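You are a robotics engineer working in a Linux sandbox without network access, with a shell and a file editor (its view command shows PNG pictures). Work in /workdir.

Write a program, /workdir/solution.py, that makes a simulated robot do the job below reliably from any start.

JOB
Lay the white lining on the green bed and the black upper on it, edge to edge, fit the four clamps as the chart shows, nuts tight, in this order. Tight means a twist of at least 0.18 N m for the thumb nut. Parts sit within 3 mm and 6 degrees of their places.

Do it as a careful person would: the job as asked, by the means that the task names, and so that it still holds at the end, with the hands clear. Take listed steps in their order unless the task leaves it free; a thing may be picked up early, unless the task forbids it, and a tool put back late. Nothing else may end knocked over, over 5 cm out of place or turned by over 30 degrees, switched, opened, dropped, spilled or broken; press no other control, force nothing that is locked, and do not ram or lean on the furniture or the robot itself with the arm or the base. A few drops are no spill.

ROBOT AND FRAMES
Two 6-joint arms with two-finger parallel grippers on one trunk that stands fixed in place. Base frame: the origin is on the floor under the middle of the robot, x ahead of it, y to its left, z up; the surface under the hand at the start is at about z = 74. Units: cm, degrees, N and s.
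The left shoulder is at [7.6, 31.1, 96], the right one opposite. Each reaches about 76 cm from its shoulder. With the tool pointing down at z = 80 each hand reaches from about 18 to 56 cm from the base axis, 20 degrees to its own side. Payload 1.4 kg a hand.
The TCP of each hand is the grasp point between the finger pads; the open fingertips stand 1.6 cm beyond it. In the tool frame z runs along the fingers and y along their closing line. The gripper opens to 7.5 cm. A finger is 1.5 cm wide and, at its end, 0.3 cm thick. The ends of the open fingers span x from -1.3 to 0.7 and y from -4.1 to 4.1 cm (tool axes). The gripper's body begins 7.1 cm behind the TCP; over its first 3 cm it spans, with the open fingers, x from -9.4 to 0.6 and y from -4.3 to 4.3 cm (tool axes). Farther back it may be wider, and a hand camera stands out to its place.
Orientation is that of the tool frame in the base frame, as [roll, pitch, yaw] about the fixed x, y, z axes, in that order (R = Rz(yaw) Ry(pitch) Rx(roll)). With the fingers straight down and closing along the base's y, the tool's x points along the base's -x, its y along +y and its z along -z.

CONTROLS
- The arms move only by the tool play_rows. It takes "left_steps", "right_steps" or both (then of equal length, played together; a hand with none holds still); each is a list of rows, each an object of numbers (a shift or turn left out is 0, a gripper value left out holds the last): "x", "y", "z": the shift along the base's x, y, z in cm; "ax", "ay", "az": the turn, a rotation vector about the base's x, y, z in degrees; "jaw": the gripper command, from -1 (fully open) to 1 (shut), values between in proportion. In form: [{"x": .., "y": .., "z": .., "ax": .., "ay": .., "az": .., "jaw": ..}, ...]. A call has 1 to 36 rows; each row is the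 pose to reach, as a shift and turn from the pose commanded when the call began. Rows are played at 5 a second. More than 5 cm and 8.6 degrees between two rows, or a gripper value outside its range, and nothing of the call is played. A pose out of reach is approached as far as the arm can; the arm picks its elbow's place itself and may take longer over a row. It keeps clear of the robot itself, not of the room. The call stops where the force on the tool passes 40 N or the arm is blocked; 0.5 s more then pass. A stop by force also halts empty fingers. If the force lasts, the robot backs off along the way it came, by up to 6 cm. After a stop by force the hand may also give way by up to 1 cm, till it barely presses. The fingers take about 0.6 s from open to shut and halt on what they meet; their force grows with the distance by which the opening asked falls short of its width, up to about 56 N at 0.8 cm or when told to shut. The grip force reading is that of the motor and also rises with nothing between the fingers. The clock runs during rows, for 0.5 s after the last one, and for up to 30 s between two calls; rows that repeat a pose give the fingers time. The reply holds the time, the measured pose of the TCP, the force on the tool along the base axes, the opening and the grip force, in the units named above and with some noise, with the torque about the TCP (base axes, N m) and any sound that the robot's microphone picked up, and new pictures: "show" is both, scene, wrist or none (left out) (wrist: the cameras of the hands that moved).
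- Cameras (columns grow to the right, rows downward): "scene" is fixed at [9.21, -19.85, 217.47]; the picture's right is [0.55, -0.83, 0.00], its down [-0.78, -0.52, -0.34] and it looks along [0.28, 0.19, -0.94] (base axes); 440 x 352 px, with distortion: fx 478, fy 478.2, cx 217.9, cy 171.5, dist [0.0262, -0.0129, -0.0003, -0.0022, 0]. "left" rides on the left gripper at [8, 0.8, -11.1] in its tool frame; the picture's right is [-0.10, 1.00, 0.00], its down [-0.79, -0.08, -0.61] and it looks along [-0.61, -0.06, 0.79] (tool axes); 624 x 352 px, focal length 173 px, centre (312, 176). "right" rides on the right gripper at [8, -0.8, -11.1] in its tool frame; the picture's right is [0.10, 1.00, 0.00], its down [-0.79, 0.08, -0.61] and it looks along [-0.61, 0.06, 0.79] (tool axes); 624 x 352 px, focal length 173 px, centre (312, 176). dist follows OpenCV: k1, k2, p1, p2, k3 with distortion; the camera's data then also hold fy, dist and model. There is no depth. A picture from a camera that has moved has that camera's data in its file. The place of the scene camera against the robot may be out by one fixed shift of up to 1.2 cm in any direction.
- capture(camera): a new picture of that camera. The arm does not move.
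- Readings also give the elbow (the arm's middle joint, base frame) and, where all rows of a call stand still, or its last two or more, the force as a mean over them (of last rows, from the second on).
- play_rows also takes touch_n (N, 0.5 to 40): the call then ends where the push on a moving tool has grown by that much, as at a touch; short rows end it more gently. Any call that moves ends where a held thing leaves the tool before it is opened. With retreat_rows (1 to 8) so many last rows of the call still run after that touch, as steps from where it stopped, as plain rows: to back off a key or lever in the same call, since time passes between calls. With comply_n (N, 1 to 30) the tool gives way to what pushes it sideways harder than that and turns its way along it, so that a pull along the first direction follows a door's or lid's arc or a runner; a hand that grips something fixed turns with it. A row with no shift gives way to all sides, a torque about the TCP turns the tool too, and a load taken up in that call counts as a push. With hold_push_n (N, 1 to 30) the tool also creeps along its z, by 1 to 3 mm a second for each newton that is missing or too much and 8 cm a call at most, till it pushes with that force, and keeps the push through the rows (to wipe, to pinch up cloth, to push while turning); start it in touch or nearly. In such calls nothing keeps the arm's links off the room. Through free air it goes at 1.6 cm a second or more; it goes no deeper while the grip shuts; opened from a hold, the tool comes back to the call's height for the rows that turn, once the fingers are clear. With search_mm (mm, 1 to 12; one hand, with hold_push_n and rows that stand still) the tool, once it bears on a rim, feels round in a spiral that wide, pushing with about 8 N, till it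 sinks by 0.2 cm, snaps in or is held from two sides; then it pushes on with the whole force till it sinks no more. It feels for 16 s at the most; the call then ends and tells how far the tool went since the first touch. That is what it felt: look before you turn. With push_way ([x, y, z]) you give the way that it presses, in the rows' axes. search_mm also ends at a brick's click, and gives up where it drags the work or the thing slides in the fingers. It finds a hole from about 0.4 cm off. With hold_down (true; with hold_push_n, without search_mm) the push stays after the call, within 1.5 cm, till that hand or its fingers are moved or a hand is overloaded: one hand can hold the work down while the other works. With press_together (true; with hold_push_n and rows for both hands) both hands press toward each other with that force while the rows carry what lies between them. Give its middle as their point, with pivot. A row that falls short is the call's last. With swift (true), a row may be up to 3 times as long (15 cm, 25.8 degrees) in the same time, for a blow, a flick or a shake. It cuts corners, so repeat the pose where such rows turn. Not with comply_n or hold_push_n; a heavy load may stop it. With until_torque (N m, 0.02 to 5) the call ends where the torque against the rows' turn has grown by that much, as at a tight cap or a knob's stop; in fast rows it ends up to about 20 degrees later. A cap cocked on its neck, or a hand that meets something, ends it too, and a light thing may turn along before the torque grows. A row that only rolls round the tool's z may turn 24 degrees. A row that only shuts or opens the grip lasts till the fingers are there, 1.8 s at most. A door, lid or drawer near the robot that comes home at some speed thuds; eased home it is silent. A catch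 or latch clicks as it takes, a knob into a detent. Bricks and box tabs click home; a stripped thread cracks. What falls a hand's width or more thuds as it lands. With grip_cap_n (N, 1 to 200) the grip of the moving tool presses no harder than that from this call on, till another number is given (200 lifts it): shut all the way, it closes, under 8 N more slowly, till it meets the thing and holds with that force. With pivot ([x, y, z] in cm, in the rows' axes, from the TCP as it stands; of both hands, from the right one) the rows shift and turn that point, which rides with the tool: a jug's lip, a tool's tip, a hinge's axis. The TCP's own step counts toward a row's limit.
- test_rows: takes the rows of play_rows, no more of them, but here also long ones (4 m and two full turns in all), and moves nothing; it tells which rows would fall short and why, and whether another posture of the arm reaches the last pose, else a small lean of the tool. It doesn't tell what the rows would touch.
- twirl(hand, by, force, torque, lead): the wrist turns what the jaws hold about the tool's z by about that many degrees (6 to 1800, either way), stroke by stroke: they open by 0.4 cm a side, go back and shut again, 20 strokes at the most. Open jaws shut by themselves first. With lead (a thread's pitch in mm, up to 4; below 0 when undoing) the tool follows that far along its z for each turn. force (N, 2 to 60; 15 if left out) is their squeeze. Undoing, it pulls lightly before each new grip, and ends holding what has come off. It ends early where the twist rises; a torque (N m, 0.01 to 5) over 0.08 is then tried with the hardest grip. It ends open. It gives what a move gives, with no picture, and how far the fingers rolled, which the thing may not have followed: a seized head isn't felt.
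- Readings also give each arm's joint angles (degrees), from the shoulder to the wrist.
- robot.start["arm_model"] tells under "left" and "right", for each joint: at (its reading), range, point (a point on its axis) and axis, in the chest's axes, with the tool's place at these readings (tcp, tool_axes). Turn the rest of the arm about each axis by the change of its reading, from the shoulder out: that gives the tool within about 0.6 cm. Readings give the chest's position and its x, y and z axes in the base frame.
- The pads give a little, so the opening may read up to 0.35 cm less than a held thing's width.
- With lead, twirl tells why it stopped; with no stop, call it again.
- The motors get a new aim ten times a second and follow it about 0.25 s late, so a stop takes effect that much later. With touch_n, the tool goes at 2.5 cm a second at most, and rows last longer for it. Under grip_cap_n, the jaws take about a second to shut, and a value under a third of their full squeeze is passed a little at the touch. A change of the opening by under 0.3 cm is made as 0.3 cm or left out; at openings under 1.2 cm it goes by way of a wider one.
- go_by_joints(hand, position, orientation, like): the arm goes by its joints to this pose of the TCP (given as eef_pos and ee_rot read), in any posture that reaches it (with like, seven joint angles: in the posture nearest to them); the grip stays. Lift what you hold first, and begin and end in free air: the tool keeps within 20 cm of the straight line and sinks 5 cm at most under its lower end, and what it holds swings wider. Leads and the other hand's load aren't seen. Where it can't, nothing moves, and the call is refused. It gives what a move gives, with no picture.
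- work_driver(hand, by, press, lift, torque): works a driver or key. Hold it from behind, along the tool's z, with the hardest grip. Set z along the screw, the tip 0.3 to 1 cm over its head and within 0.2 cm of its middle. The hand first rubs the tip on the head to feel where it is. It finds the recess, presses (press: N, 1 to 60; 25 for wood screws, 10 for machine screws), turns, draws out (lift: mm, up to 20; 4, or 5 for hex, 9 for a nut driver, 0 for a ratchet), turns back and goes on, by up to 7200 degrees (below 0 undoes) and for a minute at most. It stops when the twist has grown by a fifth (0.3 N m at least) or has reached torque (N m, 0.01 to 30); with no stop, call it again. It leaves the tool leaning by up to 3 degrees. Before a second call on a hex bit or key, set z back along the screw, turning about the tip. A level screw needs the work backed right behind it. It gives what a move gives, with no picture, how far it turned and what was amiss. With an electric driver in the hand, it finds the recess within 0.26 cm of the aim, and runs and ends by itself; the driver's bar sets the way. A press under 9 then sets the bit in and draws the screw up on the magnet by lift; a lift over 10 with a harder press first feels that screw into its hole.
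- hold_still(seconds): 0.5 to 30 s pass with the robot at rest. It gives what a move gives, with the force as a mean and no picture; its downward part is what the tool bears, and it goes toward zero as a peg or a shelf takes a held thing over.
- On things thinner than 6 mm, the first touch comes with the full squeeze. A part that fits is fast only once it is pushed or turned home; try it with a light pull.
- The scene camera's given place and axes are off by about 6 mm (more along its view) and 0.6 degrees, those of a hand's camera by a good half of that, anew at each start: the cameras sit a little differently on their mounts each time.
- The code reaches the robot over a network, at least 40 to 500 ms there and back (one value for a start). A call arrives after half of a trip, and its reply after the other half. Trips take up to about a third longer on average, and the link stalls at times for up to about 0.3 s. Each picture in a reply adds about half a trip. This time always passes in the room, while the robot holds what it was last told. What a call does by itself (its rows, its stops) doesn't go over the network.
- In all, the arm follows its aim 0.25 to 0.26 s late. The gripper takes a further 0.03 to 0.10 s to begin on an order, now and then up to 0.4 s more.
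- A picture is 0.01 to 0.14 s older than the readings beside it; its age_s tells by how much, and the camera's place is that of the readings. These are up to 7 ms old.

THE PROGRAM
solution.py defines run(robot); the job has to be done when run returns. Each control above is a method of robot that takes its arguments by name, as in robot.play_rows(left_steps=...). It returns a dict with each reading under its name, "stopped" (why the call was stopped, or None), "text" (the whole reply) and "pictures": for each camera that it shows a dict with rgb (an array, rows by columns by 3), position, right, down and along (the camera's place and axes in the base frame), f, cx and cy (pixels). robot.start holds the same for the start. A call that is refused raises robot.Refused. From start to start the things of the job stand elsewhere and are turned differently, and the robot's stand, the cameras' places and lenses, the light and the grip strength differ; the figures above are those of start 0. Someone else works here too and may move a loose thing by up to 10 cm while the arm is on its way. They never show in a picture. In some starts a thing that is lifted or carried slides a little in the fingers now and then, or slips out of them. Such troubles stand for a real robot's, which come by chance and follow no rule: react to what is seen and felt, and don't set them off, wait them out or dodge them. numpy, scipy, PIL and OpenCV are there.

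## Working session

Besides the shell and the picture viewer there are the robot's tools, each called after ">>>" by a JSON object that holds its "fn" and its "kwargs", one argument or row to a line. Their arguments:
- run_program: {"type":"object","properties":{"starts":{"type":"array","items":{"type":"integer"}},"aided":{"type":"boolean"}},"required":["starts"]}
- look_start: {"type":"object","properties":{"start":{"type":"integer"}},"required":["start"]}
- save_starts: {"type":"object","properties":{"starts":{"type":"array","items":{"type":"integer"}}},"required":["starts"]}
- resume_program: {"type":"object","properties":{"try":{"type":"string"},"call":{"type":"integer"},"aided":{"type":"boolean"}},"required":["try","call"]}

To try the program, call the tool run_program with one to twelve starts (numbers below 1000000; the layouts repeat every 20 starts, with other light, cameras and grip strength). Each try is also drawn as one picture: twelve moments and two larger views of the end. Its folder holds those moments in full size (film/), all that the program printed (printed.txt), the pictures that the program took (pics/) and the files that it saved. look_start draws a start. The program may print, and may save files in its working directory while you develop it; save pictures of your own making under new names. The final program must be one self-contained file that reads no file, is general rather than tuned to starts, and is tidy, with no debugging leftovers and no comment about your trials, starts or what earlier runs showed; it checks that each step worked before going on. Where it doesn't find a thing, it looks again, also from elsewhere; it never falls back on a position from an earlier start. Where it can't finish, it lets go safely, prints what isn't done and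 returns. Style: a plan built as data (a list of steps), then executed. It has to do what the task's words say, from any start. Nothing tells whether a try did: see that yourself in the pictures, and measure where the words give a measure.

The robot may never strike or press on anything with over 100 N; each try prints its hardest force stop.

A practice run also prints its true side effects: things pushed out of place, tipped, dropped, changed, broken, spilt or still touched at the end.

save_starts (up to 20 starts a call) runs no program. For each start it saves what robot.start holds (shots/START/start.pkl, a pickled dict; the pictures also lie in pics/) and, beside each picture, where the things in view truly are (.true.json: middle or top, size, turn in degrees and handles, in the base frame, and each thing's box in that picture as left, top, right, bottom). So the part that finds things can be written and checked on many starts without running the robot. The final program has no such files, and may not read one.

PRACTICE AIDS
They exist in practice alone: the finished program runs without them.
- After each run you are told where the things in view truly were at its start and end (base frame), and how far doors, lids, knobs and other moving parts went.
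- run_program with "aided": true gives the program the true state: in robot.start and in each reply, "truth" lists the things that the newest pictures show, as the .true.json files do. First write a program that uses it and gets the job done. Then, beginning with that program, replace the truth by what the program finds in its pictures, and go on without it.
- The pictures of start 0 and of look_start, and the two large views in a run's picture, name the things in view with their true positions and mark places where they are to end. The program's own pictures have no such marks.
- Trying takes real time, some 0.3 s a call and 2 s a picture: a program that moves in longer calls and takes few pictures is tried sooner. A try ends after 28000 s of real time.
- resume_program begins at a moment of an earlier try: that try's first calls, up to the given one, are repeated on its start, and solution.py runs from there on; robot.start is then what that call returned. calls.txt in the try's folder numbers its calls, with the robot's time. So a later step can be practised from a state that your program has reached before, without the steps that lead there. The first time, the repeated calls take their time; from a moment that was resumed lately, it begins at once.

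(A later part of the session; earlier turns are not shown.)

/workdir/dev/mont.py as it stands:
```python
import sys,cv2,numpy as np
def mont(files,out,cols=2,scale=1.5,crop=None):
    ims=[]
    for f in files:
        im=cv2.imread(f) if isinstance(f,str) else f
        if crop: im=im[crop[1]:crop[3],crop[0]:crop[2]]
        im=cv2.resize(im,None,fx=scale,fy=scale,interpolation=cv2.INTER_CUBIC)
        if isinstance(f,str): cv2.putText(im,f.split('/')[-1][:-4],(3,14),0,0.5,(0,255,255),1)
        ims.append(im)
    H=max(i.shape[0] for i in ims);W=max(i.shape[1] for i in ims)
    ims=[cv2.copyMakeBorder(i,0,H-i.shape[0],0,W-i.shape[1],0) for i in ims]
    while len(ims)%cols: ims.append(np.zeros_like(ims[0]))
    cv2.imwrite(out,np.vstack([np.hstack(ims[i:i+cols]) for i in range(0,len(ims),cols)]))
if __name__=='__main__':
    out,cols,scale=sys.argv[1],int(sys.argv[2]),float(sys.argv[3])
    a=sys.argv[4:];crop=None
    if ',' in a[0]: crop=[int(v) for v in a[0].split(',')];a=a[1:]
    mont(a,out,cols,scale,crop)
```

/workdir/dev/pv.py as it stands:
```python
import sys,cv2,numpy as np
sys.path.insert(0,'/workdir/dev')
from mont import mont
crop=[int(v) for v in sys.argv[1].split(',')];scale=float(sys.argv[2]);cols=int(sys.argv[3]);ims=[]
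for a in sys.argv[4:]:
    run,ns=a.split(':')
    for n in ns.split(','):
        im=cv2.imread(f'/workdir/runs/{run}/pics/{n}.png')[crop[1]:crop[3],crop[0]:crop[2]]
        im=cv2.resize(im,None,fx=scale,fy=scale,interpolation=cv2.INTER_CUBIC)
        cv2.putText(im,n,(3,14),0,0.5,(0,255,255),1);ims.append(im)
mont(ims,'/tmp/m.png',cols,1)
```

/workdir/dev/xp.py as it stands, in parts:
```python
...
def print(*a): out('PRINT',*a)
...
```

View /workdir/runs/079_start219/film.png

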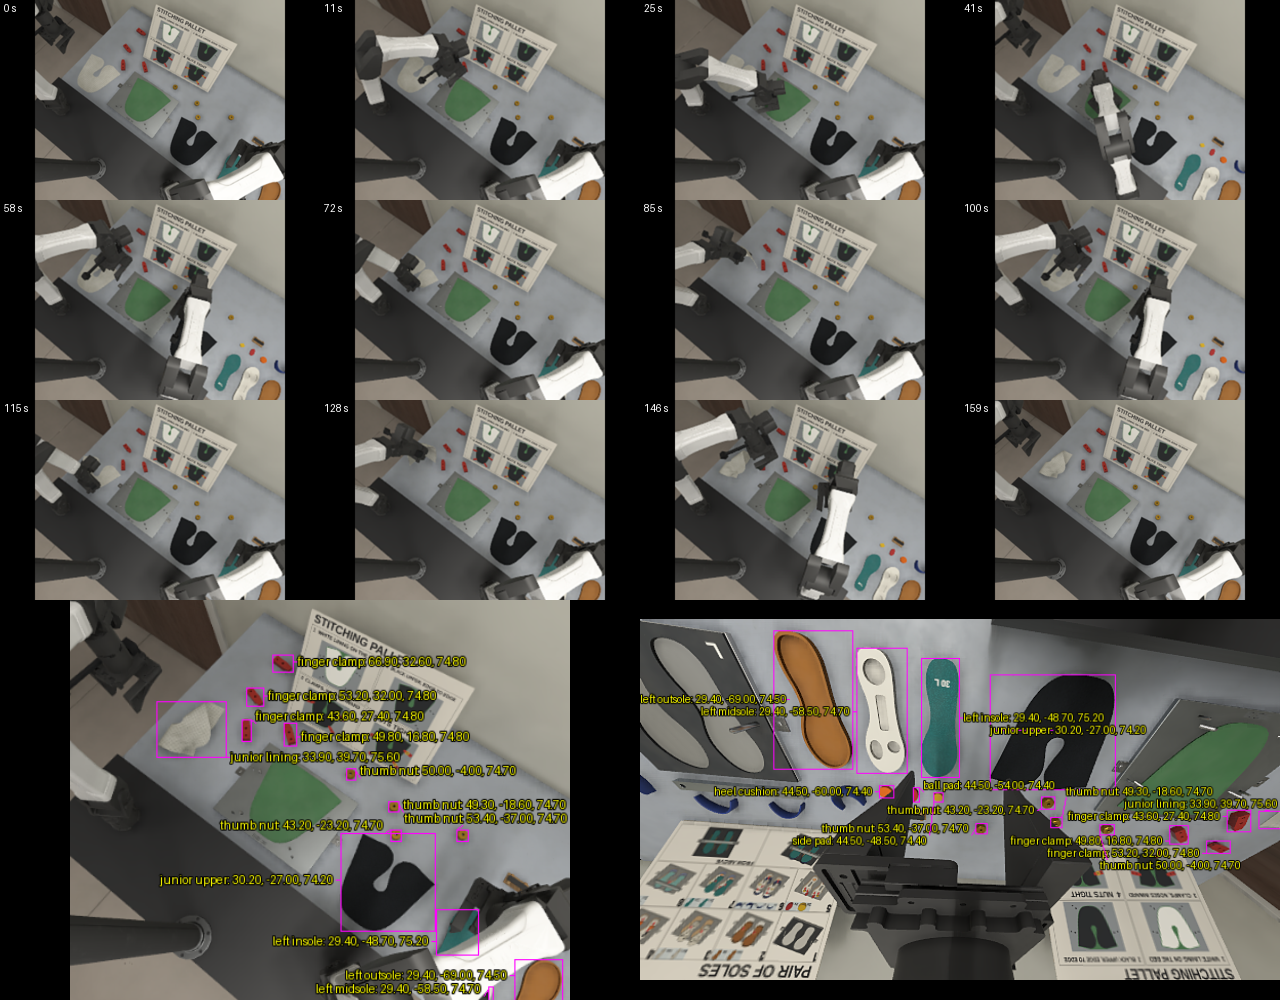

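```bash
cd /workdir; cp solution.py final_v2.py; cat src/60_cloth.py; ls runs/079_start219/pics | grep png | tr '\n' ' '
```

```text
# ---------------------------------------------------------------- the cloths

PINCH_GAP, RELEASE_GAP = 4.0, 5.0
PINCH_GRIP = 20
PINCH_SHIFTS = (0, 0, -0.2, 0.15)
PINCHES, LAYS = 10, 10
SMOOTHING_PUSH, SLIDING_PUSH = 3.5, 1.5
HEEL_X, THROAT_X = CLOTH[:, 0].max(), CLOTH[-1, 0]
BED_VIEWS = [(1, 1, 86, -15, 0), (2, 4, 88, -45, 0)]


def splayed(angle):
    """The cloth's outline with each wing turned outward about the throat, its middle kept."""
    x, y = (CLOTH - [THROAT_X, 0]).T
    return CLOTH + angle * np.column_stack([5.5 - np.abs(y), np.sign(y) * x])


def fit_cloth(view, cloth, guesses, on_bed, from_x=-6):
    """The cloth's pose near one of these and the splay of its wings, from its edges behind from_x.

    Gives None for both if the edges aren't there.
    """
    check = green_beside(1) if on_bed and cloth is LINING else None

    def fitted(start, splay, reaches):
        outline = flat_outline(splayed(splay), 0.4, cloth.thickness,
                               lambda points: points[:, 0] > from_x)
        body = Body(start, outline, cloth.on_bed if on_bed else cloth.on_table,
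                    flat_spread(3, 0.2), check=check)
        fit(view, [body], reaches, move_camera=False)
        return body, splay

    def closest(fits):
        return max(fits, key=lambda result: result[0].closeness)

    best, _ = closest(fitted(guess @ pose(cloth.thickness * UP), 0.7 * DEG, (10, 7, 4, 3))
                      for guess in guesses)
    best, splay = closest(fitted(best.frame, splay, (8, 4, 3, 2.5))
                          for splay in np.arange(-3.2, 3.7, 0.4) * DEG)
    if best.closeness < max(20, 0 if check else 0.35 * best.in_view):
        return None, None
    return flat_pose(place_of(best.frame), guesses[0][2, 3]), splay


def bare_share(view, cloth, frame):
    """How much of a band inside the toe's edge shows what lies below, as a tuck lets it."""
    points, tangents = along_edges(CLOTH, 0.4)
    band = points + tangents[:, ::-1] * [-1, 1]
    pixels, _ = view.project(apply(frame, at_height(band, cloth.thickness)))
    shown = view.shows(pixels)
    green, pale = (view.sample(image, pixels[shown, None])
                   for image in (view.tint("green"), 12 + view.channels["pale"]))
    bare = ((green > 0.17) | (pale > 2 * np.median(pale)))[band[shown, 0] < -2]
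    return bare.sum() / max(len(bare), 1)


def round_about(frame):
    return [shifted(frame, [*shift, 0]) for shift in [(0, 0), *circle(1.5, 6)]]


def turned_about(frame, x, yaw):
    """The frame turned about this point on its own x axis."""
    return frame @ flat_pose([x, 0, yaw], 0) @ pose([-x, 0, 0])


def cloth_miss(frame, goal):
    """How far the cloth's outline lies from where it would at the goal, at the most."""
    outline = at_height(CLOTH, 0)
    return np.linalg.norm((apply(frame, outline) - apply(goal, outline))[:, :2], axis=1).max()


def lies_at(frame, goal, within):
    """Whether the cloth's middle is this near its goal, and no edge is much farther off."""
    return (np.hypot(*difference(goal, frame)[:2]) < within
            and cloth_miss(frame, goal) < within + 0.25)


class Layer:
    """Lays a cloth on the bed. Pinched across the toe it hangs flat, and goes down heel first."""

    def __init__(self, bench, cloth):
        self.bench, self.rig, self.cloth = bench, bench.rig, cloth
        self.goal = bench.pallet @ pose(UP * (BED_Z + LINING.thickness * len(bench.laid)))
        self.frame = self.rest = self.target = None
        self.arm = self.yaw = self.pinch_x = self.pinch_y = None
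        self.shift = 0.0
        self.offset = self.way_back = self.drawn = None

    def hand(self, frame, x, z, tilt=0.0, y=0.0):
        """The tool with its fingertips over this point of a cloth, swung toward the heel."""
        tips = nudged(tool_pose([x, y, z], self.yaw), [0, 0, 0, 0, -tilt * DEG, 0])
        return frame @ tips @ inverse(FINGERTIPS)

    def skewed(self, frame):
        return turned_about(frame, self.pinch_x, np.sign(self.yaw) * self.cloth.skew)

    def seek(self, view, middle, reach):
        view.hide(apply(self.bench.pallet, prism(PLATE, TABLE_Z, BED_Z)))
        place = find_flat(view, view.tint(self.cloth.on_table), CLOTH, TABLE_Z, middle, reach)
        if place is not None:
            return fit_cloth(view, self.cloth, round_about(flat_pose(place, TABLE_Z)), False)[0]

    def find(self):
        """Finds the cloth on the table, and a free place on that side to put it back."""
        for lookout in LOOKOUTS:
            self.bench.travel_both({arm: stance(arm, *lookout) for arm in self.bench.arms},
                                   gap=FULL_GAP, show="wrist")
            for arm in self.bench.arms:
                frame = self.seek(self.bench.look(arm), [38, arm.sign * 30], 30)
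                if frame is not None:
                    side = np.sign((inverse(self.bench.pallet) @ frame)[1, 3])
                    self.rest = self.bench.pallet @ pose([-3.5, side * 30.5, TABLE_Z])
                    return frame
        raise Trouble("the %s isn't in sight" % self.cloth.name)

    def choose_pinch(self, frame):
        """Sets the arm, the way that it faces, and the first place for a pinch that it reaches.

        If no pinch can take the cloth to the bed, one will do that takes it to a handier place.
        """
        self.pinch_y = 0
        arms = sorted(self.bench.arms, key=lambda arm: arm.radius(frame[:3, 3]))
        choices = [(self.goal, x) for x in self.cloth.places]
        choices += [(self.rest, x) for x in PINCH_PLACES]
        for (self.target, x), self.arm, way in itertools.product(choices, arms, (-1, 1)):
            self.pinch_x, self.yaw = x + self.shift, way * self.arm.sign * 90 * DEG
            poses = np.array([self.hand(self.skewed(frame), self.pinch_x, z) for z in (0, 3)])
            self.way_back = self.arm.reaches(poses, PINCH_GAP).all() and self.stages(frame)
            if self.way_back and self.stages(self.target):
                return self.arm, self.yaw
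        raise Trouble("the %s is out of reach" % self.cloth.name)

    def hover(self, frame, **options):
        choice = self.choose_pinch(frame)
        self.bench.travel(self.arm, self.arm.eased(self.hand(frame, self.pinch_x + 2, 6)),
                          gap=PINCH_GAP, **options)
        return choice

    def approach(self):
        """Brings a hand over the cloth's toe; gives the cloth's pose as it is seen from there."""
        frame = self.find()
        for _ in range(6):
            choice = self.hover(frame, show="wrist")
            view = self.bench.look(self.arm)
            seen, _ = fit_cloth(view, self.cloth, round_about(frame), False)
            if seen is None:
                seen = self.seek(view, frame[:2, 3], 14)
            elif cloth_miss(seen, frame) < 2 and self.choose_pinch(seen) == choice:
                return seen
            frame = self.find() if seen is None else seen
        raise Trouble("the %s doesn't keep its place" % self.cloth.name)

    @property
    def holds(self):
        return 0.15 < self.arm.gap < 0.6

    def pinch(self, frame, push, leeway=1.0):
        """Pinches up a fold across the toe, and peels the cloth off till it hangs."""
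        arm, x, frame = self.arm, self.pinch_x, self.skewed(frame)
        self.offset = np.zeros(3)
        self.rig.go(arm, self.hand(frame, x, 3), self.hand(frame, x, 0.6), gap=PINCH_GAP)
        self.rig.stay(arm, hold=7, hold_push_n=push)
        self.pinch_y = (inverse(frame) @ arm.tool @ FINGERTIPS)[1, 3]
        self.rig.stay(arm, hold=1, hold_push_n=push, gap=0, grip_cap_n=PINCH_GRIP)
        if self.holds:
            self.rig.go(arm, self.hand(frame, x, 2), self.hand(frame, x + 1, 4, 5), stride=1.5)
        if not self.holds or arm.gap < self.cloth.fold - 0.1 * (leeway - 1):
            self.rig.relax(arm)
            self.let_go()
            return False
        self.rig.go(arm, self.hand(frame, x + 5, 10, 20), self.way_back[0])
        return self.holds

    @property
    def fold_x(self):
        return self.pinch_x + PINCH_GAP / 2

    def stages(self, frame):
        """The tool's poses that lay the cloth down at this frame; None if they are out of reach."""
        length, tools = HEEL_X - self.fold_x, []
        last_x, last_z = self.cloth.release
        for x, z, tilt in [(HEEL_X - 0.3, length + 2.5, 35), (HEEL_X - 0.3, length + 1.2, 35),
                           (HEEL_X - 0.3, length - 1, 35), (6, length - 4, 32),
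                           (1.5, length - 6, 30), (self.fold_x + last_x, last_z, 25)]:
            choices = [self.hand(frame, x, z, less, self.pinch_y) for less in range(tilt, 0, -5)]
            choices += [self.arm.leaned(choices[0], lean * DEG) for lean in range(5, 31, 5)]
            good = self.arm.reaches(np.array(choices), 0)
            if not good.any():
                return None
            tools.append(choices[good.argmax()])
        return tools

    def draw_down(self, goal):
        """Sets the heel of the hanging cloth down, and draws the rest out to lie at the goal.

        Allows for how it hangs off true, as far as the arm reaches. Gives the frame aimed at;
        None if the goal is out of reach, and then the cloth goes back to where it came from.
        """
        for share in (1, 0.5, 0):
            aim = goal @ flat_pose(share * self.offset, 0)
            self.drawn = self.stages(aim)
            if self.drawn:
                break
        else:
            aim, self.drawn = None, self.way_back
        self.rig.go(self.arm, *self.drawn[:2], hold=2)
        self.rig.trim(self.arm, self.drawn[1] @ FINGERTIPS, FINGERTIPS, within=0.12, tries=1,
                      hold=2)
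        self.rig.go(self.arm, *self.drawn[2:], stride=1.2, show="wrist")
        return aim

    def take_up(self):
        self.rig.go(self.arm, *self.drawn[4::-1], stride=2.5)

    def let_go(self):
        self.rig.open_slowly(self.arm, RELEASE_GAP, 6)
        self.rig.stay(self.arm, hold=1)
        self.rig.go(self.arm, shifted(self.arm.tool, 3 * UP), stride=1.0)

    def try_out(self, goal, leeway, share):
        """Draws the cloth down, and learns this share of how it hangs from where its wings lie.

        Gives the pose that they show; None if they lie awry by more than the leeway allows.
        """
        aim = self.draw_down(goal)
        if aim is None or not self.holds:
            return None
        on_bed = goal[2, 3] > PLATE_Z
        guesses = [turned_about(aim @ pose([x, 0, 0]), self.fold_x, yaw * DEG) for x in (0, 1.2)
                   for yaw in (range(-16, 17, 4) if on_bed else range(-40, 41, 4))]
        view = self.bench.look(self.arm, covered=on_bed)
        seen, splay = fit_cloth(view, self.cloth, guesses, on_bed, from_x=2.5)
        if seen is None:
            return None
        offset = place_of(inverse(seen) @ aim)
        self.offset += share * (offset - self.offset)
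        fair = (abs(offset[2]) < leeway * self.cloth.allowed_twist
                and abs(splay - 0.7 * DEG) < leeway * 2 * DEG)
        return seen if fair else None

    def put_down(self, leeway):
        """Lays the hanging cloth and takes it up again till it comes down in its place."""
        goal = self.goal
        for layer in self.bench.laid:
            goal = nudged(goal, 0.75 * difference(layer.frame, self.goal) * [1, 1, 0, 0, 0, 1])
        goal = goal @ flat_pose(np.sign([-1, -self.yaw, -self.yaw]) * self.cloth.spring, 0)
        for attempt in range(LAYS):
            seen = self.try_out(goal, leeway, 0.8 if attempt < 2 else 0.55)
            if seen is None:
                break
            if lies_at(seen, goal, self.cloth.allowed_miss + 0.02 * attempt):
                self.let_go()
                return True
            if attempt < LAYS - 1:
                self.take_up()
        self.put_back()
        for layer in self.bench.laid[:]:
            self.bench.laid.remove(layer)
            layer.settle(layer.inspect()[0])
        return False

    def put_back(self):
        if self.holds:
            self.take_up()
            self.draw_down(self.rest)
        self.let_go()

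    def lay(self):
        """Takes the cloth from the table to the bed, once a pinch has it hanging fair."""
        for attempt in range(PINCHES):
            leeway = 1 + 0.15 * max(attempt - 3, 0)
            self.shift = PINCH_SHIFTS[attempt % len(PINCH_SHIFTS)]
            frame = self.approach()
            if not self.pinch(frame, self.cloth.pushes[attempt % len(self.cloth.pushes)], leeway):
                continue
            if self.try_out(frame, leeway, 0.9) is None or self.target is self.rest:
                self.put_back()
                continue
            self.take_up()
            if self.put_down(1.5 * leeway):
                return
        raise Trouble("the %s can't be brought onto the bed" % self.cloth.name)

    def lay_anew(self, frame):
        """Takes the cloth up from the bed, so that its toe hangs free, and lays it again."""
        self.hover(frame)
        if self.pinch(frame, self.cloth.pushes[0]) and not self.put_down(1.5):
            self.lay()

    def inspect(self):
        """The pose of the cloth on the bed, seen from above, and how much its toe leaves bare."""
        self.arm = min(self.bench.arms,
                       key=lambda arm: arm.radius(self.goal[:3, 3]) - 3 * (arm is self.arm))
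        for place in BED_VIEWS:
            tool = self.arm.eased(self.bench.pallet @ stance(self.arm, *place))
            self.bench.travel(self.arm, tool, gap=FULL_GAP, show="wrist")
            view = self.bench.look(self.arm, covered=True)
            frame, _ = fit_cloth(view, self.cloth, round_about(self.goal), True)
            if frame is not None:
                return frame, bare_share(view, self.cloth, frame)
        raise Trouble("the %s doesn't lie flat on the bed" % self.cloth.name)

    def press(self, frame, x, gap, push):
        """Presses the fingertips on the laid cloth, one on each side of its middle line."""
        arm = self.arm
        for pitch in sorted(np.arange(-20, 41, 5) * DEG, key=abs):
            tool = frame @ tool_pose([x, 0, self.cloth.thickness], 0, pitch) @ inverse(FINGERTIPS)
            if arm.reaches(np.array([shifted(tool, z * UP) for z in (-2, 3)]), FULL_GAP).all():
                break
        self.bench.travel(arm, shifted(tool, 3 * UP), gap=gap)
        self.rig.go(arm, shifted(tool, 0.8 * UP))
        self.rig.trim(arm, tool, within=0.15, tries=2)
        self.rig.press(arm, tool, push)

    def lift_off(self):
        self.rig.relax(self.arm)
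        tool = self.arm.tool
        self.rig.go(self.arm, shifted(tool, 0.6 * UP), shifted(tool, 3 * UP), stride=1.0)

    def smooth(self, frame):
        """Strokes out the ridge that the pinch leaves along the toe."""
        for x, gap, spread in self.cloth.strokes:
            self.press(frame, x, gap, SMOOTHING_PUSH)
            self.rig.open_slowly(self.arm, gap + spread, 4)
            self.lift_off()

    def slide(self, frame, goal):
        """Slides the cloths on the bed under the fingertips, till the top one lies at the goal.

        A pressing hand's camera is out of true, so only the changes in its pictures count.
        """
        self.press(frame, 1, FULL_GAP, SLIDING_PUSH)
        seen, untrue = frame, None
        for _ in range(5):
            view = self.bench.look(self.arm, covered=True, pressing=True)
            seen, _ = fit_cloth(view, self.cloth, [seen], True)
            if seen is None:
                break
            untrue = seen @ inverse(frame) if untrue is None else untrue
            step = difference(untrue @ goal, seen)
            step *= np.abs(step) > [0.07, 0.07, 1, 1, 1, 0.9 * DEG]
            if not step.any():
                break
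            tips = nudged(seen, 0.8 * step) @ inverse(seen) @ self.arm.tool @ FINGERTIPS
            self.rig.trim(self.arm, tips, FINGERTIPS, LEVEL_WRIST, within=0.06, tries=7)
        self.lift_off()

    def settle(self, frame):
        """Slides what lies on the bed till its layers are about their place; notes where."""
        below = {layer: inverse(frame) @ layer.frame for layer in self.bench.laid}
        goal = self.goal
        for offset in below.values():
            goal = goal @ flat_pose(-place_of(offset) / 2, 0)
        for within in (0.11, 0.11, 0.12, 0.13, 0.15, 0.17, 0.2, 0.22, 0.24):
            if lies_at(frame, goal, within):
                break
            self.slide(frame, goal)
            frame, _ = self.inspect()
        for layer, offset in below.items():
            layer.frame = frame @ offset
        self.frame = frame
        self.bench.laid.append(self)

    def run(self):
        self.lay()
        for tries_left in (2, 1, 0):
            self.smooth(self.inspect()[0])
            frame, bare = self.inspect()
            if bare < (0.1 if tries_left else 0.25):
                break
            if not tries_left:
                raise Trouble("the toe of the %s won't lie flat" % self.cloth.name)
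            if not self.bench.laid:
                self.lay_anew(frame)
        self.settle(frame)
        for layer in self.bench.laid:
            if not lies_at(layer.frame, self.goal, 0.3):
                print("The %s may be more than 3 mm from its place." % layer.cloth.name)
000_left.png 000_right.png 000_scene.png 001_left.png 001_right.png 002_left.png 002_right.png 005_left.png 007_left.png 008_left.png 010_left.png 011_left.png 013_left.png 016_right.png 017_right.png 019_right.png 020_right.png 021_right.png 023_right.png 024_left.png 024_right.png 027_left.png 038_left.png 043_left.png 048_left.png 048_right.png 051_left.png 062_left.png 067_left.png 072_left.png 072_right.png 073_left.png 073_right.png 075_left.png 075_right.png 076_left.png 076_right.png 
```

```bash
cd /workdir; python3 dev/pv.py 60,0,560,300 0.85 3 079_start219:027_left,038_left,043_left,048_left,051_left,062_left,067_left,072_left,073_left; sed -n 22,58p runs/079_start219/calls.txt | tr '\n' ';' | sed 's/ s play_rows//g'; grep -n "class Cloth" -A42 src/10_geometry.py
```

```text
22 72.3;23 73.8;24 76.0;25 77.4;26 78.5;27 82.3;28 85.0;29 86.6;30 87.7;31 91.5;32 93.7;33 94.7;34 96.1;35 99.9;36 102.8;37 107.0;38 108.5;39 110.7;40 114.8;41 116.4;42 118.5;43 119.9;44 121.3;45 125.3;46 128.2;47 129.6;48 130.7;49 134.7;50 136.7;51 137.7;52 139.1;53 143.3;54 145.8;55 148.1;56 153.6;57 156.8;58 159.4;206:class Cloth(typing.NamedTuple):
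207-    """A layer of the shoe, and how it is handled by a hand whose camera looks along +y."""
208-    name: str
209-    thickness: float
210-    on_table: str  # the colour channel that shows it there
211-    on_bed: str
212-    places: tuple  # x of the pinches from which it can be laid
213-    pushes: tuple  # N, tried in turn to pinch it up
214-    fold: float  # a thinner fold than this is pinched askew
215-    skew: float  # how far the closing fingers turn it
216-    allowed_twist: float  # hanging more askew than this, it wouldn't come down flat
217-    allowed_miss: float  # the lining can be slid into place later, the upper only with it
218-    release: tuple  # x from the fold and height at which the fingers let go
219-    spring: tuple  # x, y and yaw by which it then moves
220-    strokes: tuple  # for each stroke that smooths it: x, the fingers' gap and their spread
221-
222-
223-# Places along the toe where a pinch folds a cloth squarely.
224-PINCH_PLACES = (-6.3, -5.1, -3.9)
225-LINING = Cloth("lining", 0.2, "warm", "pale", PINCH_PLACES[:2], pushes=(7, 8, 6), fold=0.23,
226-               skew=6 * DEG, allowed_twist=10 * DEG, allowed_miss=0.6, release=(2.4, 6.3),
227-               spring=(0, 0, 0), strokes=((-4.5, 6.2, 1.3), (-6.5, 6.5, 1.0), (-8.3, 5.5, 1.0)))
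228-UPPER = Cloth("upper", 0.3, "dark", "black", PINCH_PLACES[:1], pushes=(11, 13, 10), fold=0.335,
229-              skew=0, allowed_twist=7 * DEG, allowed_miss=0.1, release=(0.7, 3.5),
230-              spring=(0.23, -0.13, 0.6 * DEG), strokes=((-7.5, 6.5, 1.0),))
231-CLAMP = Kind("clamp", [prism(mirrored([(-3.2, 1.1), (1.2, 1.1)]), 0, 1.6),
232-                       prism(mirrored([(-3.2, 1.1), (1.2, 1.1), (3.0, 0.68)]), 0.83, 1.6)],
233-             (0, -PIN_BEHIND_STUD), "red", rolls=(90, -90, 180))
234-NUT = Kind("nut", [np.vstack([prism(circle(1.26), 0.12, 1.28), prism(circle(1.14), 0, 1.4)])],
235-           (0,), "brass", rolls=(90, 180))
236-NUT_ON_RIM, NUT_UPSIDE_DOWN = NUT.fallen
237-# The chart stands behind the pallet and leans back; its frame is at the middle of its foot.
238-CHART_HALF_WIDTH, CHART_DEPTH, CHART_LEAN = 21.0, 19.3, 30 * DEG
239-CHART_FACE = np.array([np.sin(CHART_LEAN), 0, np.cos(CHART_LEAN)])
240-CHART = np.array([point + [0, y, 0] for y in (-CHART_HALF_WIDTH, CHART_HALF_WIDTH)
241-                  for point in (np.zeros(3), 30.6 * CHART_FACE, np.array([CHART_DEPTH, 0, 0]))])
```

View /tmp/m.png

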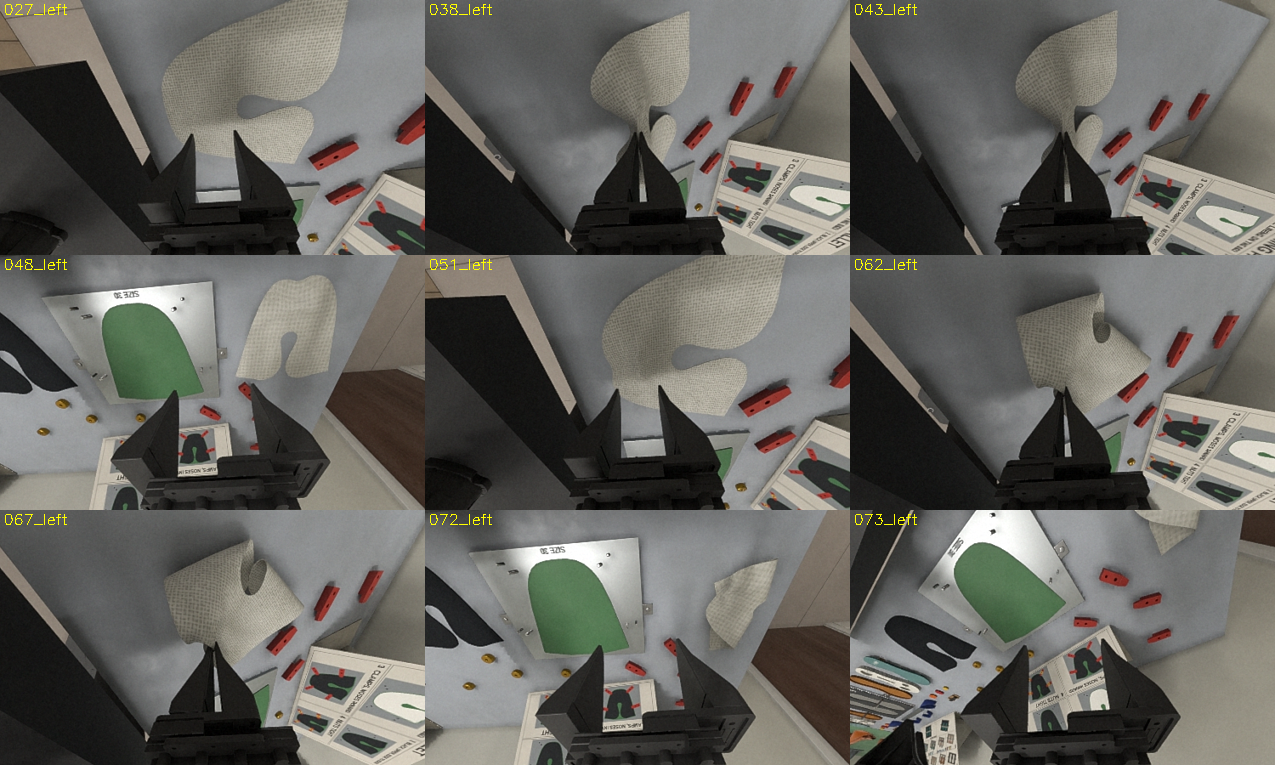

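```bash
cd /workdir; cat dev/xc.py; cat dev/cs.sh; cat dev/x25.py; cat dev/x20.py
```

```text
def rel(frame,goal):
    if frame is None: return 'NONE'
    e=place_of(inverse(goal)@frame);return '(%.2f %.2f %.1f)'%(e[0],e[1],e[2]/DEG)
def peek(b,a,tag):
    b.rig.stay(a,show='wrist');say(a,tag);cloth_truth()
def spread(b,a,shift,g0,g1,n,**o):
    aims=[shifted(a.aim,np.array(shift)*(k+1)/n) for k in range(n)]
    rows=[row_to(x,a.aim,g0+(g1-g0)*(k+1)/n) for k,x in enumerate(aims)]
    a.aim=aims[-1];b.rig.read(b.rig.robot.play_rows(**{a.side+'_steps':rows+rows[-1:]},**o))
import os
def variant(first):
    return max(int(d[:3]) for d in os.listdir('/workdir/runs') if d[:3].isdigit() and os.path.exists('/workdir/runs/'+d+'/film.png'))+1-first
_fc=fit_cloth
def fit_cloth(view,cloth,frame,on_bed,*a,**kw):
    f=_fc(view,cloth,frame,on_bed,*a,**kw)
    if on_bed: out('      seen',cloth.name,rel(f[0],G['bench'].pallet),'' if f[1] is None else 's%.1f'%(f[1]/DEG));cloth_truth()
    return f
_stay=Rig.stay
def stay(self,arm,**o):
    r=_stay(self,arm,**o)
    if 'hold_push_n' in o: say(arm,'push',o,'aim below %.2f'%(arm.read_pose[2,3]-arm.aim[2,3]))
    return r
Rig.stay=stay
#!/bin/bash
for d in /workdir/runs/$1*; do echo -n "${d##*start} "; grep "^K \|PRINT\|Trouble:\|Error" $d/out.txt | sed 's/^K //' | grep -v '^\\n' | sed 's/^\(.\)-pinch/\n \1/; s/ \[c.*//; s/^T([^)]*) /T/; s/^B([^)]*) t[^ ]* s[^ !]*$/B/; s/SMOOTH/sm/; s/ b0.00//; s/^@[0-9]* t[0-9]* w[0-9]* L\[\([^ ]*\).*U\[\([^ ]*\).*/L\1 U\2/' | tr '\n' ' ' | sed 's/\b0\././g; s/  */ /g; s/x-6.3 //g'; echo; done
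STOP='find the clamps and nuts'
def experiment(b,st):
    for number,(name,action,*arguments) in enumerate(PLAN):
        if number<=st.get('step',-1): continue
        if name==os.environ.get('X',STOP): break
        action(b,*arguments);out('DONE',stamp(),name)
        if 'lay' in name: cloth_truth()
        if number>2: snap(step=number)
STOP=''
```

```bash
cd /workdir; cat dev/xk.py; for r in 075 076 077; do dev/cs.sh $r; done | cut -c1-230
```

```text
def cstate(name):
    ts=truths(name)
    if not ts: return 'unseen'
    t=ts[0];c=np.array(t['own_corners']);d=c[:,:2]-G['P'][:2]-OWN
    if abs(t['centre'][1]-G['P'][1])>15: return 'off'
    return 'c%.1f,%.1f %s top%.1f'%(*(np.array(t['centre'][:2])-G['P'][:2]-[1,0]),' '.join('%.1f,%.1f'%tuple(v) for v in d),t['top_z']-75.3)
def K(*a): out('K',*a)
wrap(Layer,'pinch',lambda s,r,f,p,*a:K('%s-pinch%s x%.1f p%d g%.2f %s'%(s.cloth.name[0],s.arm.side[0],s.pinch_x,p,s.arm.gap,'' if r else 'FAIL')))
_fc2=fit_cloth
def fit_cloth(view,cloth,guesses,on_bed,from_x=-6):
    r=_fc2(view,cloth,guesses,on_bed,from_x);G['fit']=r;return r
_dd=Layer.draw_down
def dd(s,goal):
    G['aim']=_dd(s,goal);G['fit']=(None,None);return G['aim']
Layer.draw_down=dd
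def _to(s,r,goal,*a):
    f,sp=G['fit'];tag='B' if goal[2,3]>PLATE_Z else 'T'
    K(tag+('none' if f is None else '%s t%.0f s%.1f%s'%(rel(f,goal),place_of(inverse(G['aim'])@f)[2]/DEG,sp/DEG,'' if r is not None else '!')))
wrap(Layer,'try_out',_to)
wrap(Layer,'put_down',lambda s,r,*a,**k:K('LAID' if r else 'OFFBED'))
wrap(Layer,'put_back',lambda s,r,*a,**k:K('BACK'))
wrap(Layer,'smooth',lambda s,r,*a,**k:K('SMOOTH'))
wrap(Layer,'slide',lambda s,r,*a,**k:K('SLIDE'))
wrap(Layer,'inspect',lambda s,r,*a,**k:K('I%s b%.2f [%s]'%(rel(r[0],s.goal),r[1],cstate(s.cloth.name))))
wrap(Layer,'run',lambda s,r,*a,**k:K('@%s L[%s] U[%s]\nK \\n'%(stamp(),cstate('lining'),cstate('upper'))))
101 Tt15 s1.2! BACK sm Tt0 s0.4 BACK sm Tt-3 s-3.2! BACK Tt-4 s1.2 BACK Tt2 s1.2 BACK Tt4 s-.8 BACK Tt1 s-.0 BACK 
106 Tt-40 s-3.2! BACK sm Tt2 s-.4 BACK Tt7 s0.4 BACK Tt-5 s1.2 BACK sm Tt-7 s1.2! BACK sm Tt33 s-.4! BACK Tt11 s0.4! BACK sm Tt-11 s2.8! BACK 
107 Tt-3 s0.4 BACK sm Tt4 s0.4 BACK Tt-3 s-.0 BACK sm Tt4 s-.0 BACK Tt-4 s0.4 BACK Tt5 s-.0 BACK Tt-1 s0.4 BACK Tt-1 s0.8 BACK 
108 Tnone BACK sm Tt-5 s0.4 BACK Tt-1 s0.8 BACK sm Tt4 s0.4 BACK Tt-5 s-.0 BACK sm Tt-1 s0.8 BACK Tt7 s-.0! BACK sm Tt-3 s2.0 BACK 
110 Tt-6 s0.4 BACK Tt4 s0.4 BACK sm Tt-6 s0.4 BACK Tt1 s0.4 BACK Tt2 s0.4 BACK sm Tt3 s0.4 BACK sm Tt-6 s-.0 BACK 
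111 Tt3 s-.0 BACK Tt-5 s0.4 BACK Tt-4 s0.8 BACK sm Tt4 s0.4 BACK sm Tt-7 s-.4! BACK sm Tt-5 s-.0 BACK sm Tt2 s0.8 BACK sm Tt-0 s0.4 BACK 
113 Tt-5 s-.0 BACK Tt-9 s-1.6! BACK sm Tt-1 s-.0 BACK sm Tt-6 s-.0 BACK Tt-2 s-.0 BACK Tt1 s-.0 BACK sm Tt-15 s2.0! BACK Tt-4 s3.6! BACK 
122 sm Tt3 s0.8 BACK Tt6 s0.4 BACK sm Tt5 s-.0 BACK Tt-1 s0.4 BACK sm Tt5 s0.4 BACK Tt0 s0.8 BACK sm Tt3 s0.4 BACK 
123 sm Tt3 s0.4 BACK sm Tt3 s0.8 BACK sm Tt-1 s0.8 BACK Tt12 s0.4! BACK sm Tt3 s0.8 BACK sm Tt5 s-1.6! BACK Tt-7 s-3.2! BACK 
134 Tt8 s0.4! BACK Tt-2 s0.4 BACK sm Tt26 s2.0! BACK Tt7 s0.4! BACK Tt-4 s1.2 BACK Tt4 s-.4 BACK sm Tt-14 s2.0! BACK sm Tt-3 s-2.8! BACK 
137 Tt4 s-.0 BACK sm Tt1 s0.8 BACK sm Tt-1 s1.2 BACK sm Tt10 s0.8! BACK Tt-3 s1.6 BACK sm Tt-37 s3.6! BACK Tt-32 s2.4! BACK Tt-1 s0.8 BACK 
139 Tt-7 s0.4! BACK sm Tt-13 s2.8! BACK Tt-4 s2.8! BACK Tt-4 s1.2 BACK sm Tt34 s2.0! BACK Tt8 s1.6! BACK Tt-5 s1.2 BACK Tt3 s1.6 BACK 
103 Tt-6 s1.2 BACK sm Tt-6 s0.8 BACK sm Tt-3 s0.8 BACK sm Tt-4 s1.6 BACK sm Tt-3 s0.8 BACK sm sm Tnone BACK sm Tt-10 s0.4! BACK sm Tt-9 s-.0 BACK sm Tt-3 s2.4 BACK sm Tnone BACK sm Tt-4 s-.8 BACK sm Tt-10 s1.6 if time.time()-s.t0>
113 Tt-10 s1.6! BACK sm Tt-24 s3.6! BACK sm <run_path>.Trouble: the lining isn't in sight 
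120 Tt-9 s1.6 BACK sm Tt-8 s1.2 BACK sm Tt-9 s1.2 BACK sm Tt-5 s1.6 BACK sm Tt-5 s1.6 BACK sm Tt-7 s1.6 BACK sm Tt-4 s0.8 BACK sm Tt-9 s1.6 BACK sm Tt-9 s1.2 BACK sm Tt-7 s1.6 BACK sm Tt-3 s1.2 BACK sm Tt-6 s1.6 BACK sm Tt-4 s2.4 
125 Tt-2 s1.2 BACK sm Tt-5 s1.2 BACK sm Tt-6 s1.2 BACK sm Tt-4 s1.2 BACK sm Tt-7 s2.0 BACK sm Tt-8 s1.6 BACK sm Tt-6 s0.8 BACK sm Tt-7 s1.6 BACK sm Tt-5 s1.2 BACK sm Tt-5 s1.6 BACK sm Tt-16 s2.4! BACK sm Tt-6 s0.8 BACK sm Tt-2 s0.
133 Tt-6 s1.6 BACK sm Tt34 s-.0! BACK <run_path>.Trouble: the lining isn't in sight 
139 sm sm <run_path>.Trouble: the lining is out of reach 
141  ll x-5.1 p7 g0.27 Tt-2 s0.8 B B B LAID I(.45 .59 -2.3) b0.06 sm I(.36 -.45 2.5) SLIDE I(-.32 -.01 -.9) SLIDE I(.04 -.19 3.0) SLIDE I(-.08 .04 -.7) Lc-.1,.1 Uoff] ur p11 g0.36 Tt0 s0.4 B B B B B LAID I(-.19 .04 -.5) b0.02 sm I
142  ll p7 g0.26 Tt-5 s1.2 B B LAID I(.44 .71 -2.3) b0.06 sm I(.46 1.18 -3.6) SLIDE I(.07 .07 -.4) Lc0.0,.1 Uoff] ur p11 g0.36 Tt5 s0.8 B B B LAID I(.24 .02 -.1) sm I(.20 .00 -.9) SLIDE I(.11 .12 -1.4) SLIDE I(-.02 -.16 -1.1) Lc-.
143  ll p7 g0.26 Tt-7 s1.2 B LAID I(.05 .61 -1.1) sm I(-.08 -.70 5.1) SLIDE I(-.17 -.45 3.9) SLIDE I(-.10 -.23 2.3) SLIDE I(-.04 .03 .8) Lc-.1,.1 Uoff] ur p11 g0.36 Tt3 s0.8 B B LAID I(-.03 -.04 .8) sm I(-.04 -.02 .9) Lc-.1,.1 Uc-
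144  ll x-5.1 p7 g0.27 Tt-2 s0.8 B LAID I(.55 .38 -1.5) b0.03 sm I(.34 1.10 -4.0) SLIDE I(.10 -.17 1.5) SLIDE I(-.09 -.25 3.0) SLIDE I(-.14 .19 -2.5) SLIDE I(-.14 .21 -2.9) SLIDE I(-.25 .30 -3.0) SLIDE I(-.04 .14 -.7) Lc-.1,-.0 Uo
146  ll p7 g0.27 Tt-4 s1.6 B B LAID I(.24 .33 -3.5) b0.08 sm I(.04 -.75 1.7) SLIDE I(-.01 -.19 .7) SLIDE I(-.18 .08 -.0) SLIDE I(-.10 .02 .7) Lc-.1,.1 Uoff] ur p11 g0.35 Tt2 s0.8 B B B B LAID I(-.11 .01 .9) sm I(-.16 .12 .5) SLIDE
148  ll p7 g0.25 Tt-6 s1.6 Bnone BACK OFFBED ll p8 g0.25 Tt-2 s1.6 B B B LAID I(-.24 .03 .4) b0.21 sm I(-.34 -.01 -.3) b0.05 SLIDE I(.00 -.04 .1) Lc0.0,-.1 Uoff] ur x-5.1 p11 g0.36 Tt2 s-.0 B LAID I(.62 .04 -.8) b0.02 sm I(.64 .11
151  ll x-5.1 p7 g0.27 Tt-3 s0.8 B LAID I(.23 .58 -1.3) b0.08 sm I(.12 .81 -2.5) SLIDE I(.00 .04 -.9) Lc0.0,-.0 Uoff] ur p11 g0.36 Tt5 s-.0 B B B B LAID I(-.11 .23 -1.4) b0.03 sm I(-.06 .25 -1.4) SLIDE I(-.04 -.00 -.1) Lc0.0,-.2 U
152  ll x-5.1 p7 g0.26 Tt-10 s1.2 B B B LAID I(.24 .20 -3.5) b0.10 sm I(.07 .96 -5.9) b0.05 SLIDE I(-.04 -.01 -.2) b0.06 Lc0.0,-.1 Uoff] ur p11 g0.36 Tt4 s0.4 B B B LAID I(-.06 -.04 .0) sm I(-.07 -.03 .1) Lc0.0,-.1 Uc-.1,-.0 
155  ll p7 g0.27 Tt-4 s1.2 B B LAID I(.09 .36 -3.6) b0.05 sm I(-.09 -.82 .8) SLIDE I(-.05 .00 .2) Lc-.1,-.0 Uoff] ur p11 g0.35 Tt3 s0.4 B B LAID I(-.12 .00 .3) sm I(-.09 -.01 -.3) Lc0.0,-.0 Uc-.1,-.0 
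159  ll x-5.1 p7 g0.26 Tt-4 s0.8 B B B B LAID I(.29 .47 -2.5) b0.06 sm I(.19 -.78 3.3) SLIDE I(-.04 -.08 .2) Lc-.1,-.0 Uoff] ur p11 g0.38 Tt3 s0.4 B B B B LAID I(.02 .02 -.9) sm I(.02 -.11 -.5) Lc0.0,-.0 Uc0.0,-.0 
```

```bash
cd /workdir; python3 - <<'E'
import glob,os,collections
for d in sorted(glob.glob('runs/07[89]_*')):
    ns=collections.Counter(os.path.basename(p)[:3] for p in glob.glob(d+'/pics/*_left.png')+glob.glob(d+'/pics/*_right.png'))
    print(d[5:],[n for n in sorted(ns) if ns[n]==2])
E
python3 dev/pv.py 170,0,470,220 2.2 2 079_start219:038_left,051_left,062_left,067_left
```

```text
078_start200 ['000', '001', '002', '024', '124', '180', '439', '440']
078_start201 ['000', '001', '002', '025', '176', '243']
078_start202 ['000', '001', '002', '023', '059', '176', '213', '304']
078_start203 ['000', '001', '002', '024', '121', '175', '423', '424']
078_start204 ['000', '001', '002', '024', '152', '227']
078_start205 ['000', '001', '002', '024', '229', '306']
078_start206 ['000', '001', '002', '024', '117', '155']
078_start207 ['000', '001', '002', '024', '164', '306', '388']
078_start208 ['000', '001', '002', '004', '025', '165', '186', '223']
078_start209 ['000', '001', '002', '024', '115', '149', '286', '287', '288', '348', '349', '353', '354', '357', '358', '362', '364']
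079_start209 ['000', '001', '002', '024', '136', '191']
079_start210 ['000', '001', '002', '024', '195', '235']
079_start211 ['000', '001', '002', '024', '162', '183', '204', '239']
079_start212 ['000', '001', '002', '024', '176', '210']
079_start213 ['000', '001', '002', '023', '093', '150']
079_start214 ['000', '001', '002', '025', '173', '237', '388', '389']
079_start215 ['000', '001', '002', '024', '145', '182']
079_start216 ['000', '001', '002', '023', '126', '167']
079_start217 ['000', '001', '002', '023', '156', '195']
079_start218 ['000', '001', '002', '023', '110', '146', '191', '193']
079_start219 ['000', '001', '002', '024', '048', '072', '073', '075', '076']
```

View /tmp/m.png

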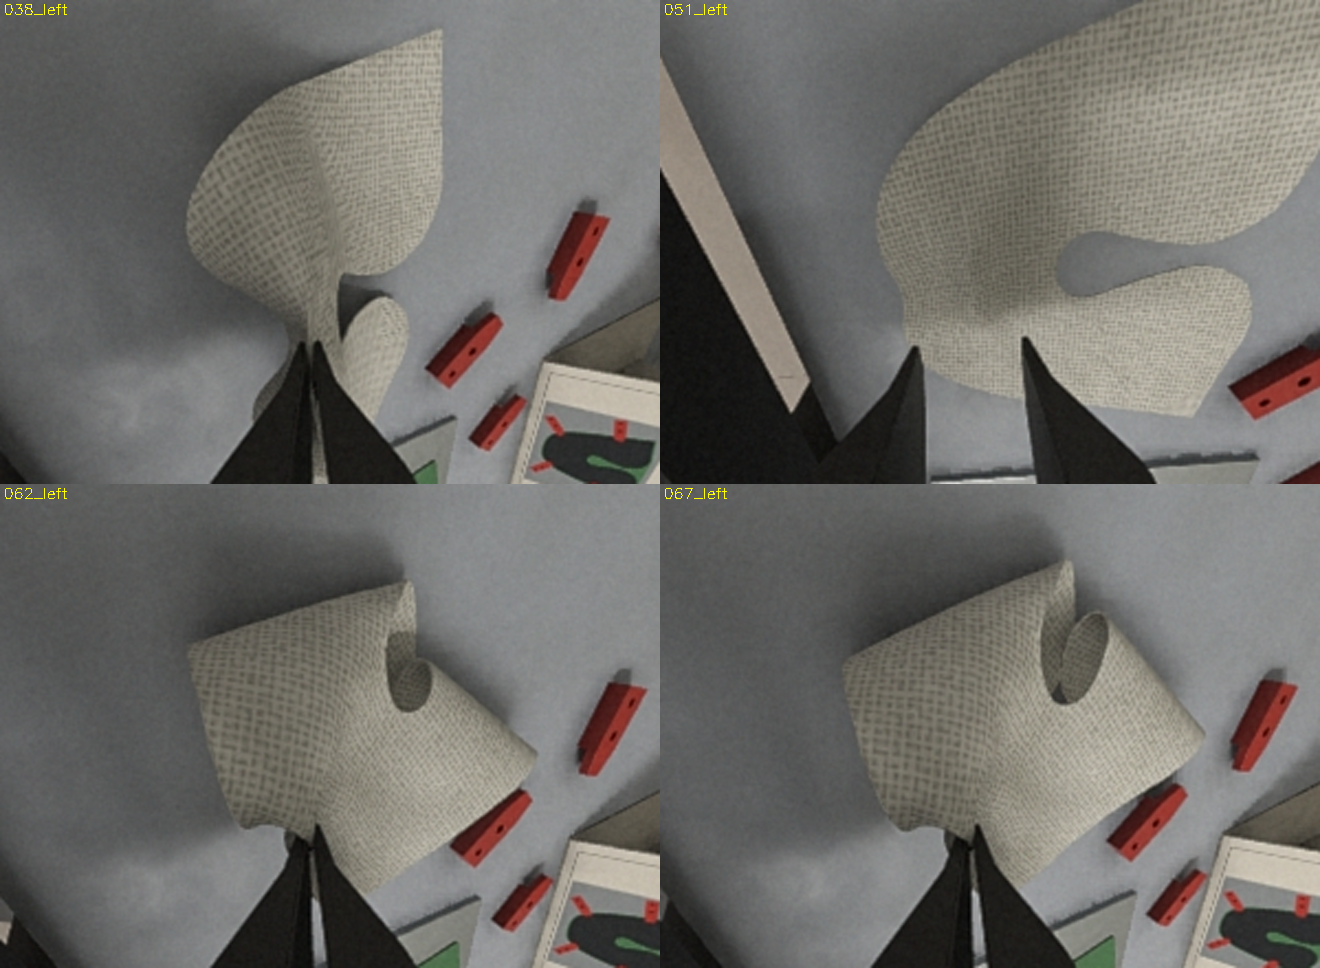

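```bash
cd /workdir; cat dev/x30.py; cat dev/x31.py; grep -n "def wrap" -A8 dev/*.py | head -20; grep -n "^CLOTH" -A6 src/10_geometry.py; grep -n "def mirrored" -A4 src/10_geometry.py
```

```text
def state(b,tag):
    out(stamp(),'STATE',tag,' '.join('%s%d(%.0f,%.0f)m%.2fh%.2f/t%s'%(p.kind.name[0],p.kind.roll,*pal(p.position)[:2],p.match,p.holes,(lambda t:t and (t.get('tilt') if np.linalg.norm(true_frame(t)[:2,3]-p.position[:2])<3 else 'X'))(true_part(p.kind.upright,p.position))) for p in b.loose))
def upset(b,F,kind,grasps):
    f=F(b,2);f.planner=p=Planner(b,kind,2);p.grasps=grasps
    p.hands=np.array([hand_points(g.gap) for g in grasps]);p.failures={a:np.zeros(len(grasps)) for a in b.arms}
    for _ in range(4):
        m=p.best_move()
        if m is None: out('no upsetting move');return
        n=len(p.failures[m.arm].nonzero()[0]);f.carry_out(m)
        if len(p.failures[m.arm].nonzero()[0])==n and m.grasp.tips: break
    state(b,'upset %s %d'%(kind.name,kind.roll))
def experiment(b,st):
    step=st.get('step',-1)
    if step<0:
        for name,action,*a in PLAN[:4]: action(b,*a)
        b.may_have_fallen={CLAMP,NUT}
        b.search(0);state(b,'start')
        big=lambda w,x,yaws:[Grasp(w,y,p,x,tip=t) for y in yaws for p,t in ((44,-76),(-28,76))]
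        upset(b,NutFitter,NUT,big(2.5,0,(0,)))
        upset(b,ClampFitter,CLAMP,grasps_for(CLAMP.fallen[2]))
        for k in (0,1):
            if any(p.kind is CLAMP.fallen[k] for p in b.loose):
                upset(b,ClampFitter,CLAMP.fallen[k],grasps_for(CLAMP.fallen[1-k]));break
        b.search(1);state(b,'searched');snap(step=1)
    if step<2:
        for F in (NutFitter,ClampFitter):
            f=F(b,2);f.planners=f.planners[1:]
            for _ in range(6):
                m=f.next_move()
                if m is None: break
                f.carry_out(m);state(b,'after move')
        snap(step=2)
WALL=1500
def only(self,r,view): self.loose=[p for p in self.loose if p.kind.upright is CLAMP or pal(p.position)[0]<8.5]
wrap(Bench,'notice',only)
def experiment(b,st):
    only(b,0,0)
    ClampFitter(b,2).run();state(b,'clamp')
    NutFitter(b,2).run();state(b,'nut')
dev/xp.py:9:def wrap(cls,name,after,before=None):
dev/xp.py-10-    f=getattr(cls,name)
dev/xp.py-11-    def g(self,*a,**kw):
dev/xp.py-12-        if before: before(self,*a,**kw)
dev/xp.py-13-        r=f(self,*a,**kw);after(self,r,*a,**kw);return r
dev/xp.py-14-    setattr(cls,name,g)
dev/xp.py-15-def _move(self,m):
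dev/xp.py-16-    if self.kind.roll and not any(p.kind is self.kind for p in self.bench.loose): return
dev/xp.py-17-    out(stamp(),'PLAN',self.kind.name,self.index,'known',[(p.kind.name[0]+(str(p.kind.roll) if p.kind.roll else ''),*pal(p.position)[:2].round(),'S' if p.sure else '?') for p in self.bench.loose].__repr__().replace('np.float64','').replace('(','').replace('.0)','').replace("'",'').replace(',',''))
148:CLOTH = mirrored([
149-    (-9.87, 0.00), (-9.84, 1.25), (-9.72, 2.49), (-9.45, 3.71), (-9.19, 4.29), (-8.85, 4.82),
150-    (-8.44, 5.31), (-7.98, 5.74), (-6.95, 6.48), (-5.84, 7.08), (-4.66, 7.54), (-3.46, 7.91),
151-    (-1.66, 8.45), (0.17, 8.86), (2.61, 9.38), (5.65, 10.06), (9.31, 10.91), (9.65, 8.94),
152-    (10.05, 6.75), (10.36, 5.45), (10.50, 4.55), (10.45, 3.66), (10.22, 2.83), (9.86, 2.08),
153-    (9.37, 1.41), (8.70, 0.94), (7.95, 0.58), (7.12, 0.38), (6.24, 0.36), (4.93, 0.56),
154-    (3.65, 0.93), (2.37, 1.36), (1.48, 1.59), (1.00, 1.61), (0.53, 1.52), (0.11, 1.26),
95:def mirrored(half):
96-    """A closed polygon, counterclockwise, from its half on the +y side given from -x on."""
97-    half = np.array(half, float)
98-    other = half * [1, -1]
99-    return np.vstack([other, half[::-1][half[::-1, 1] > 0]])
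```

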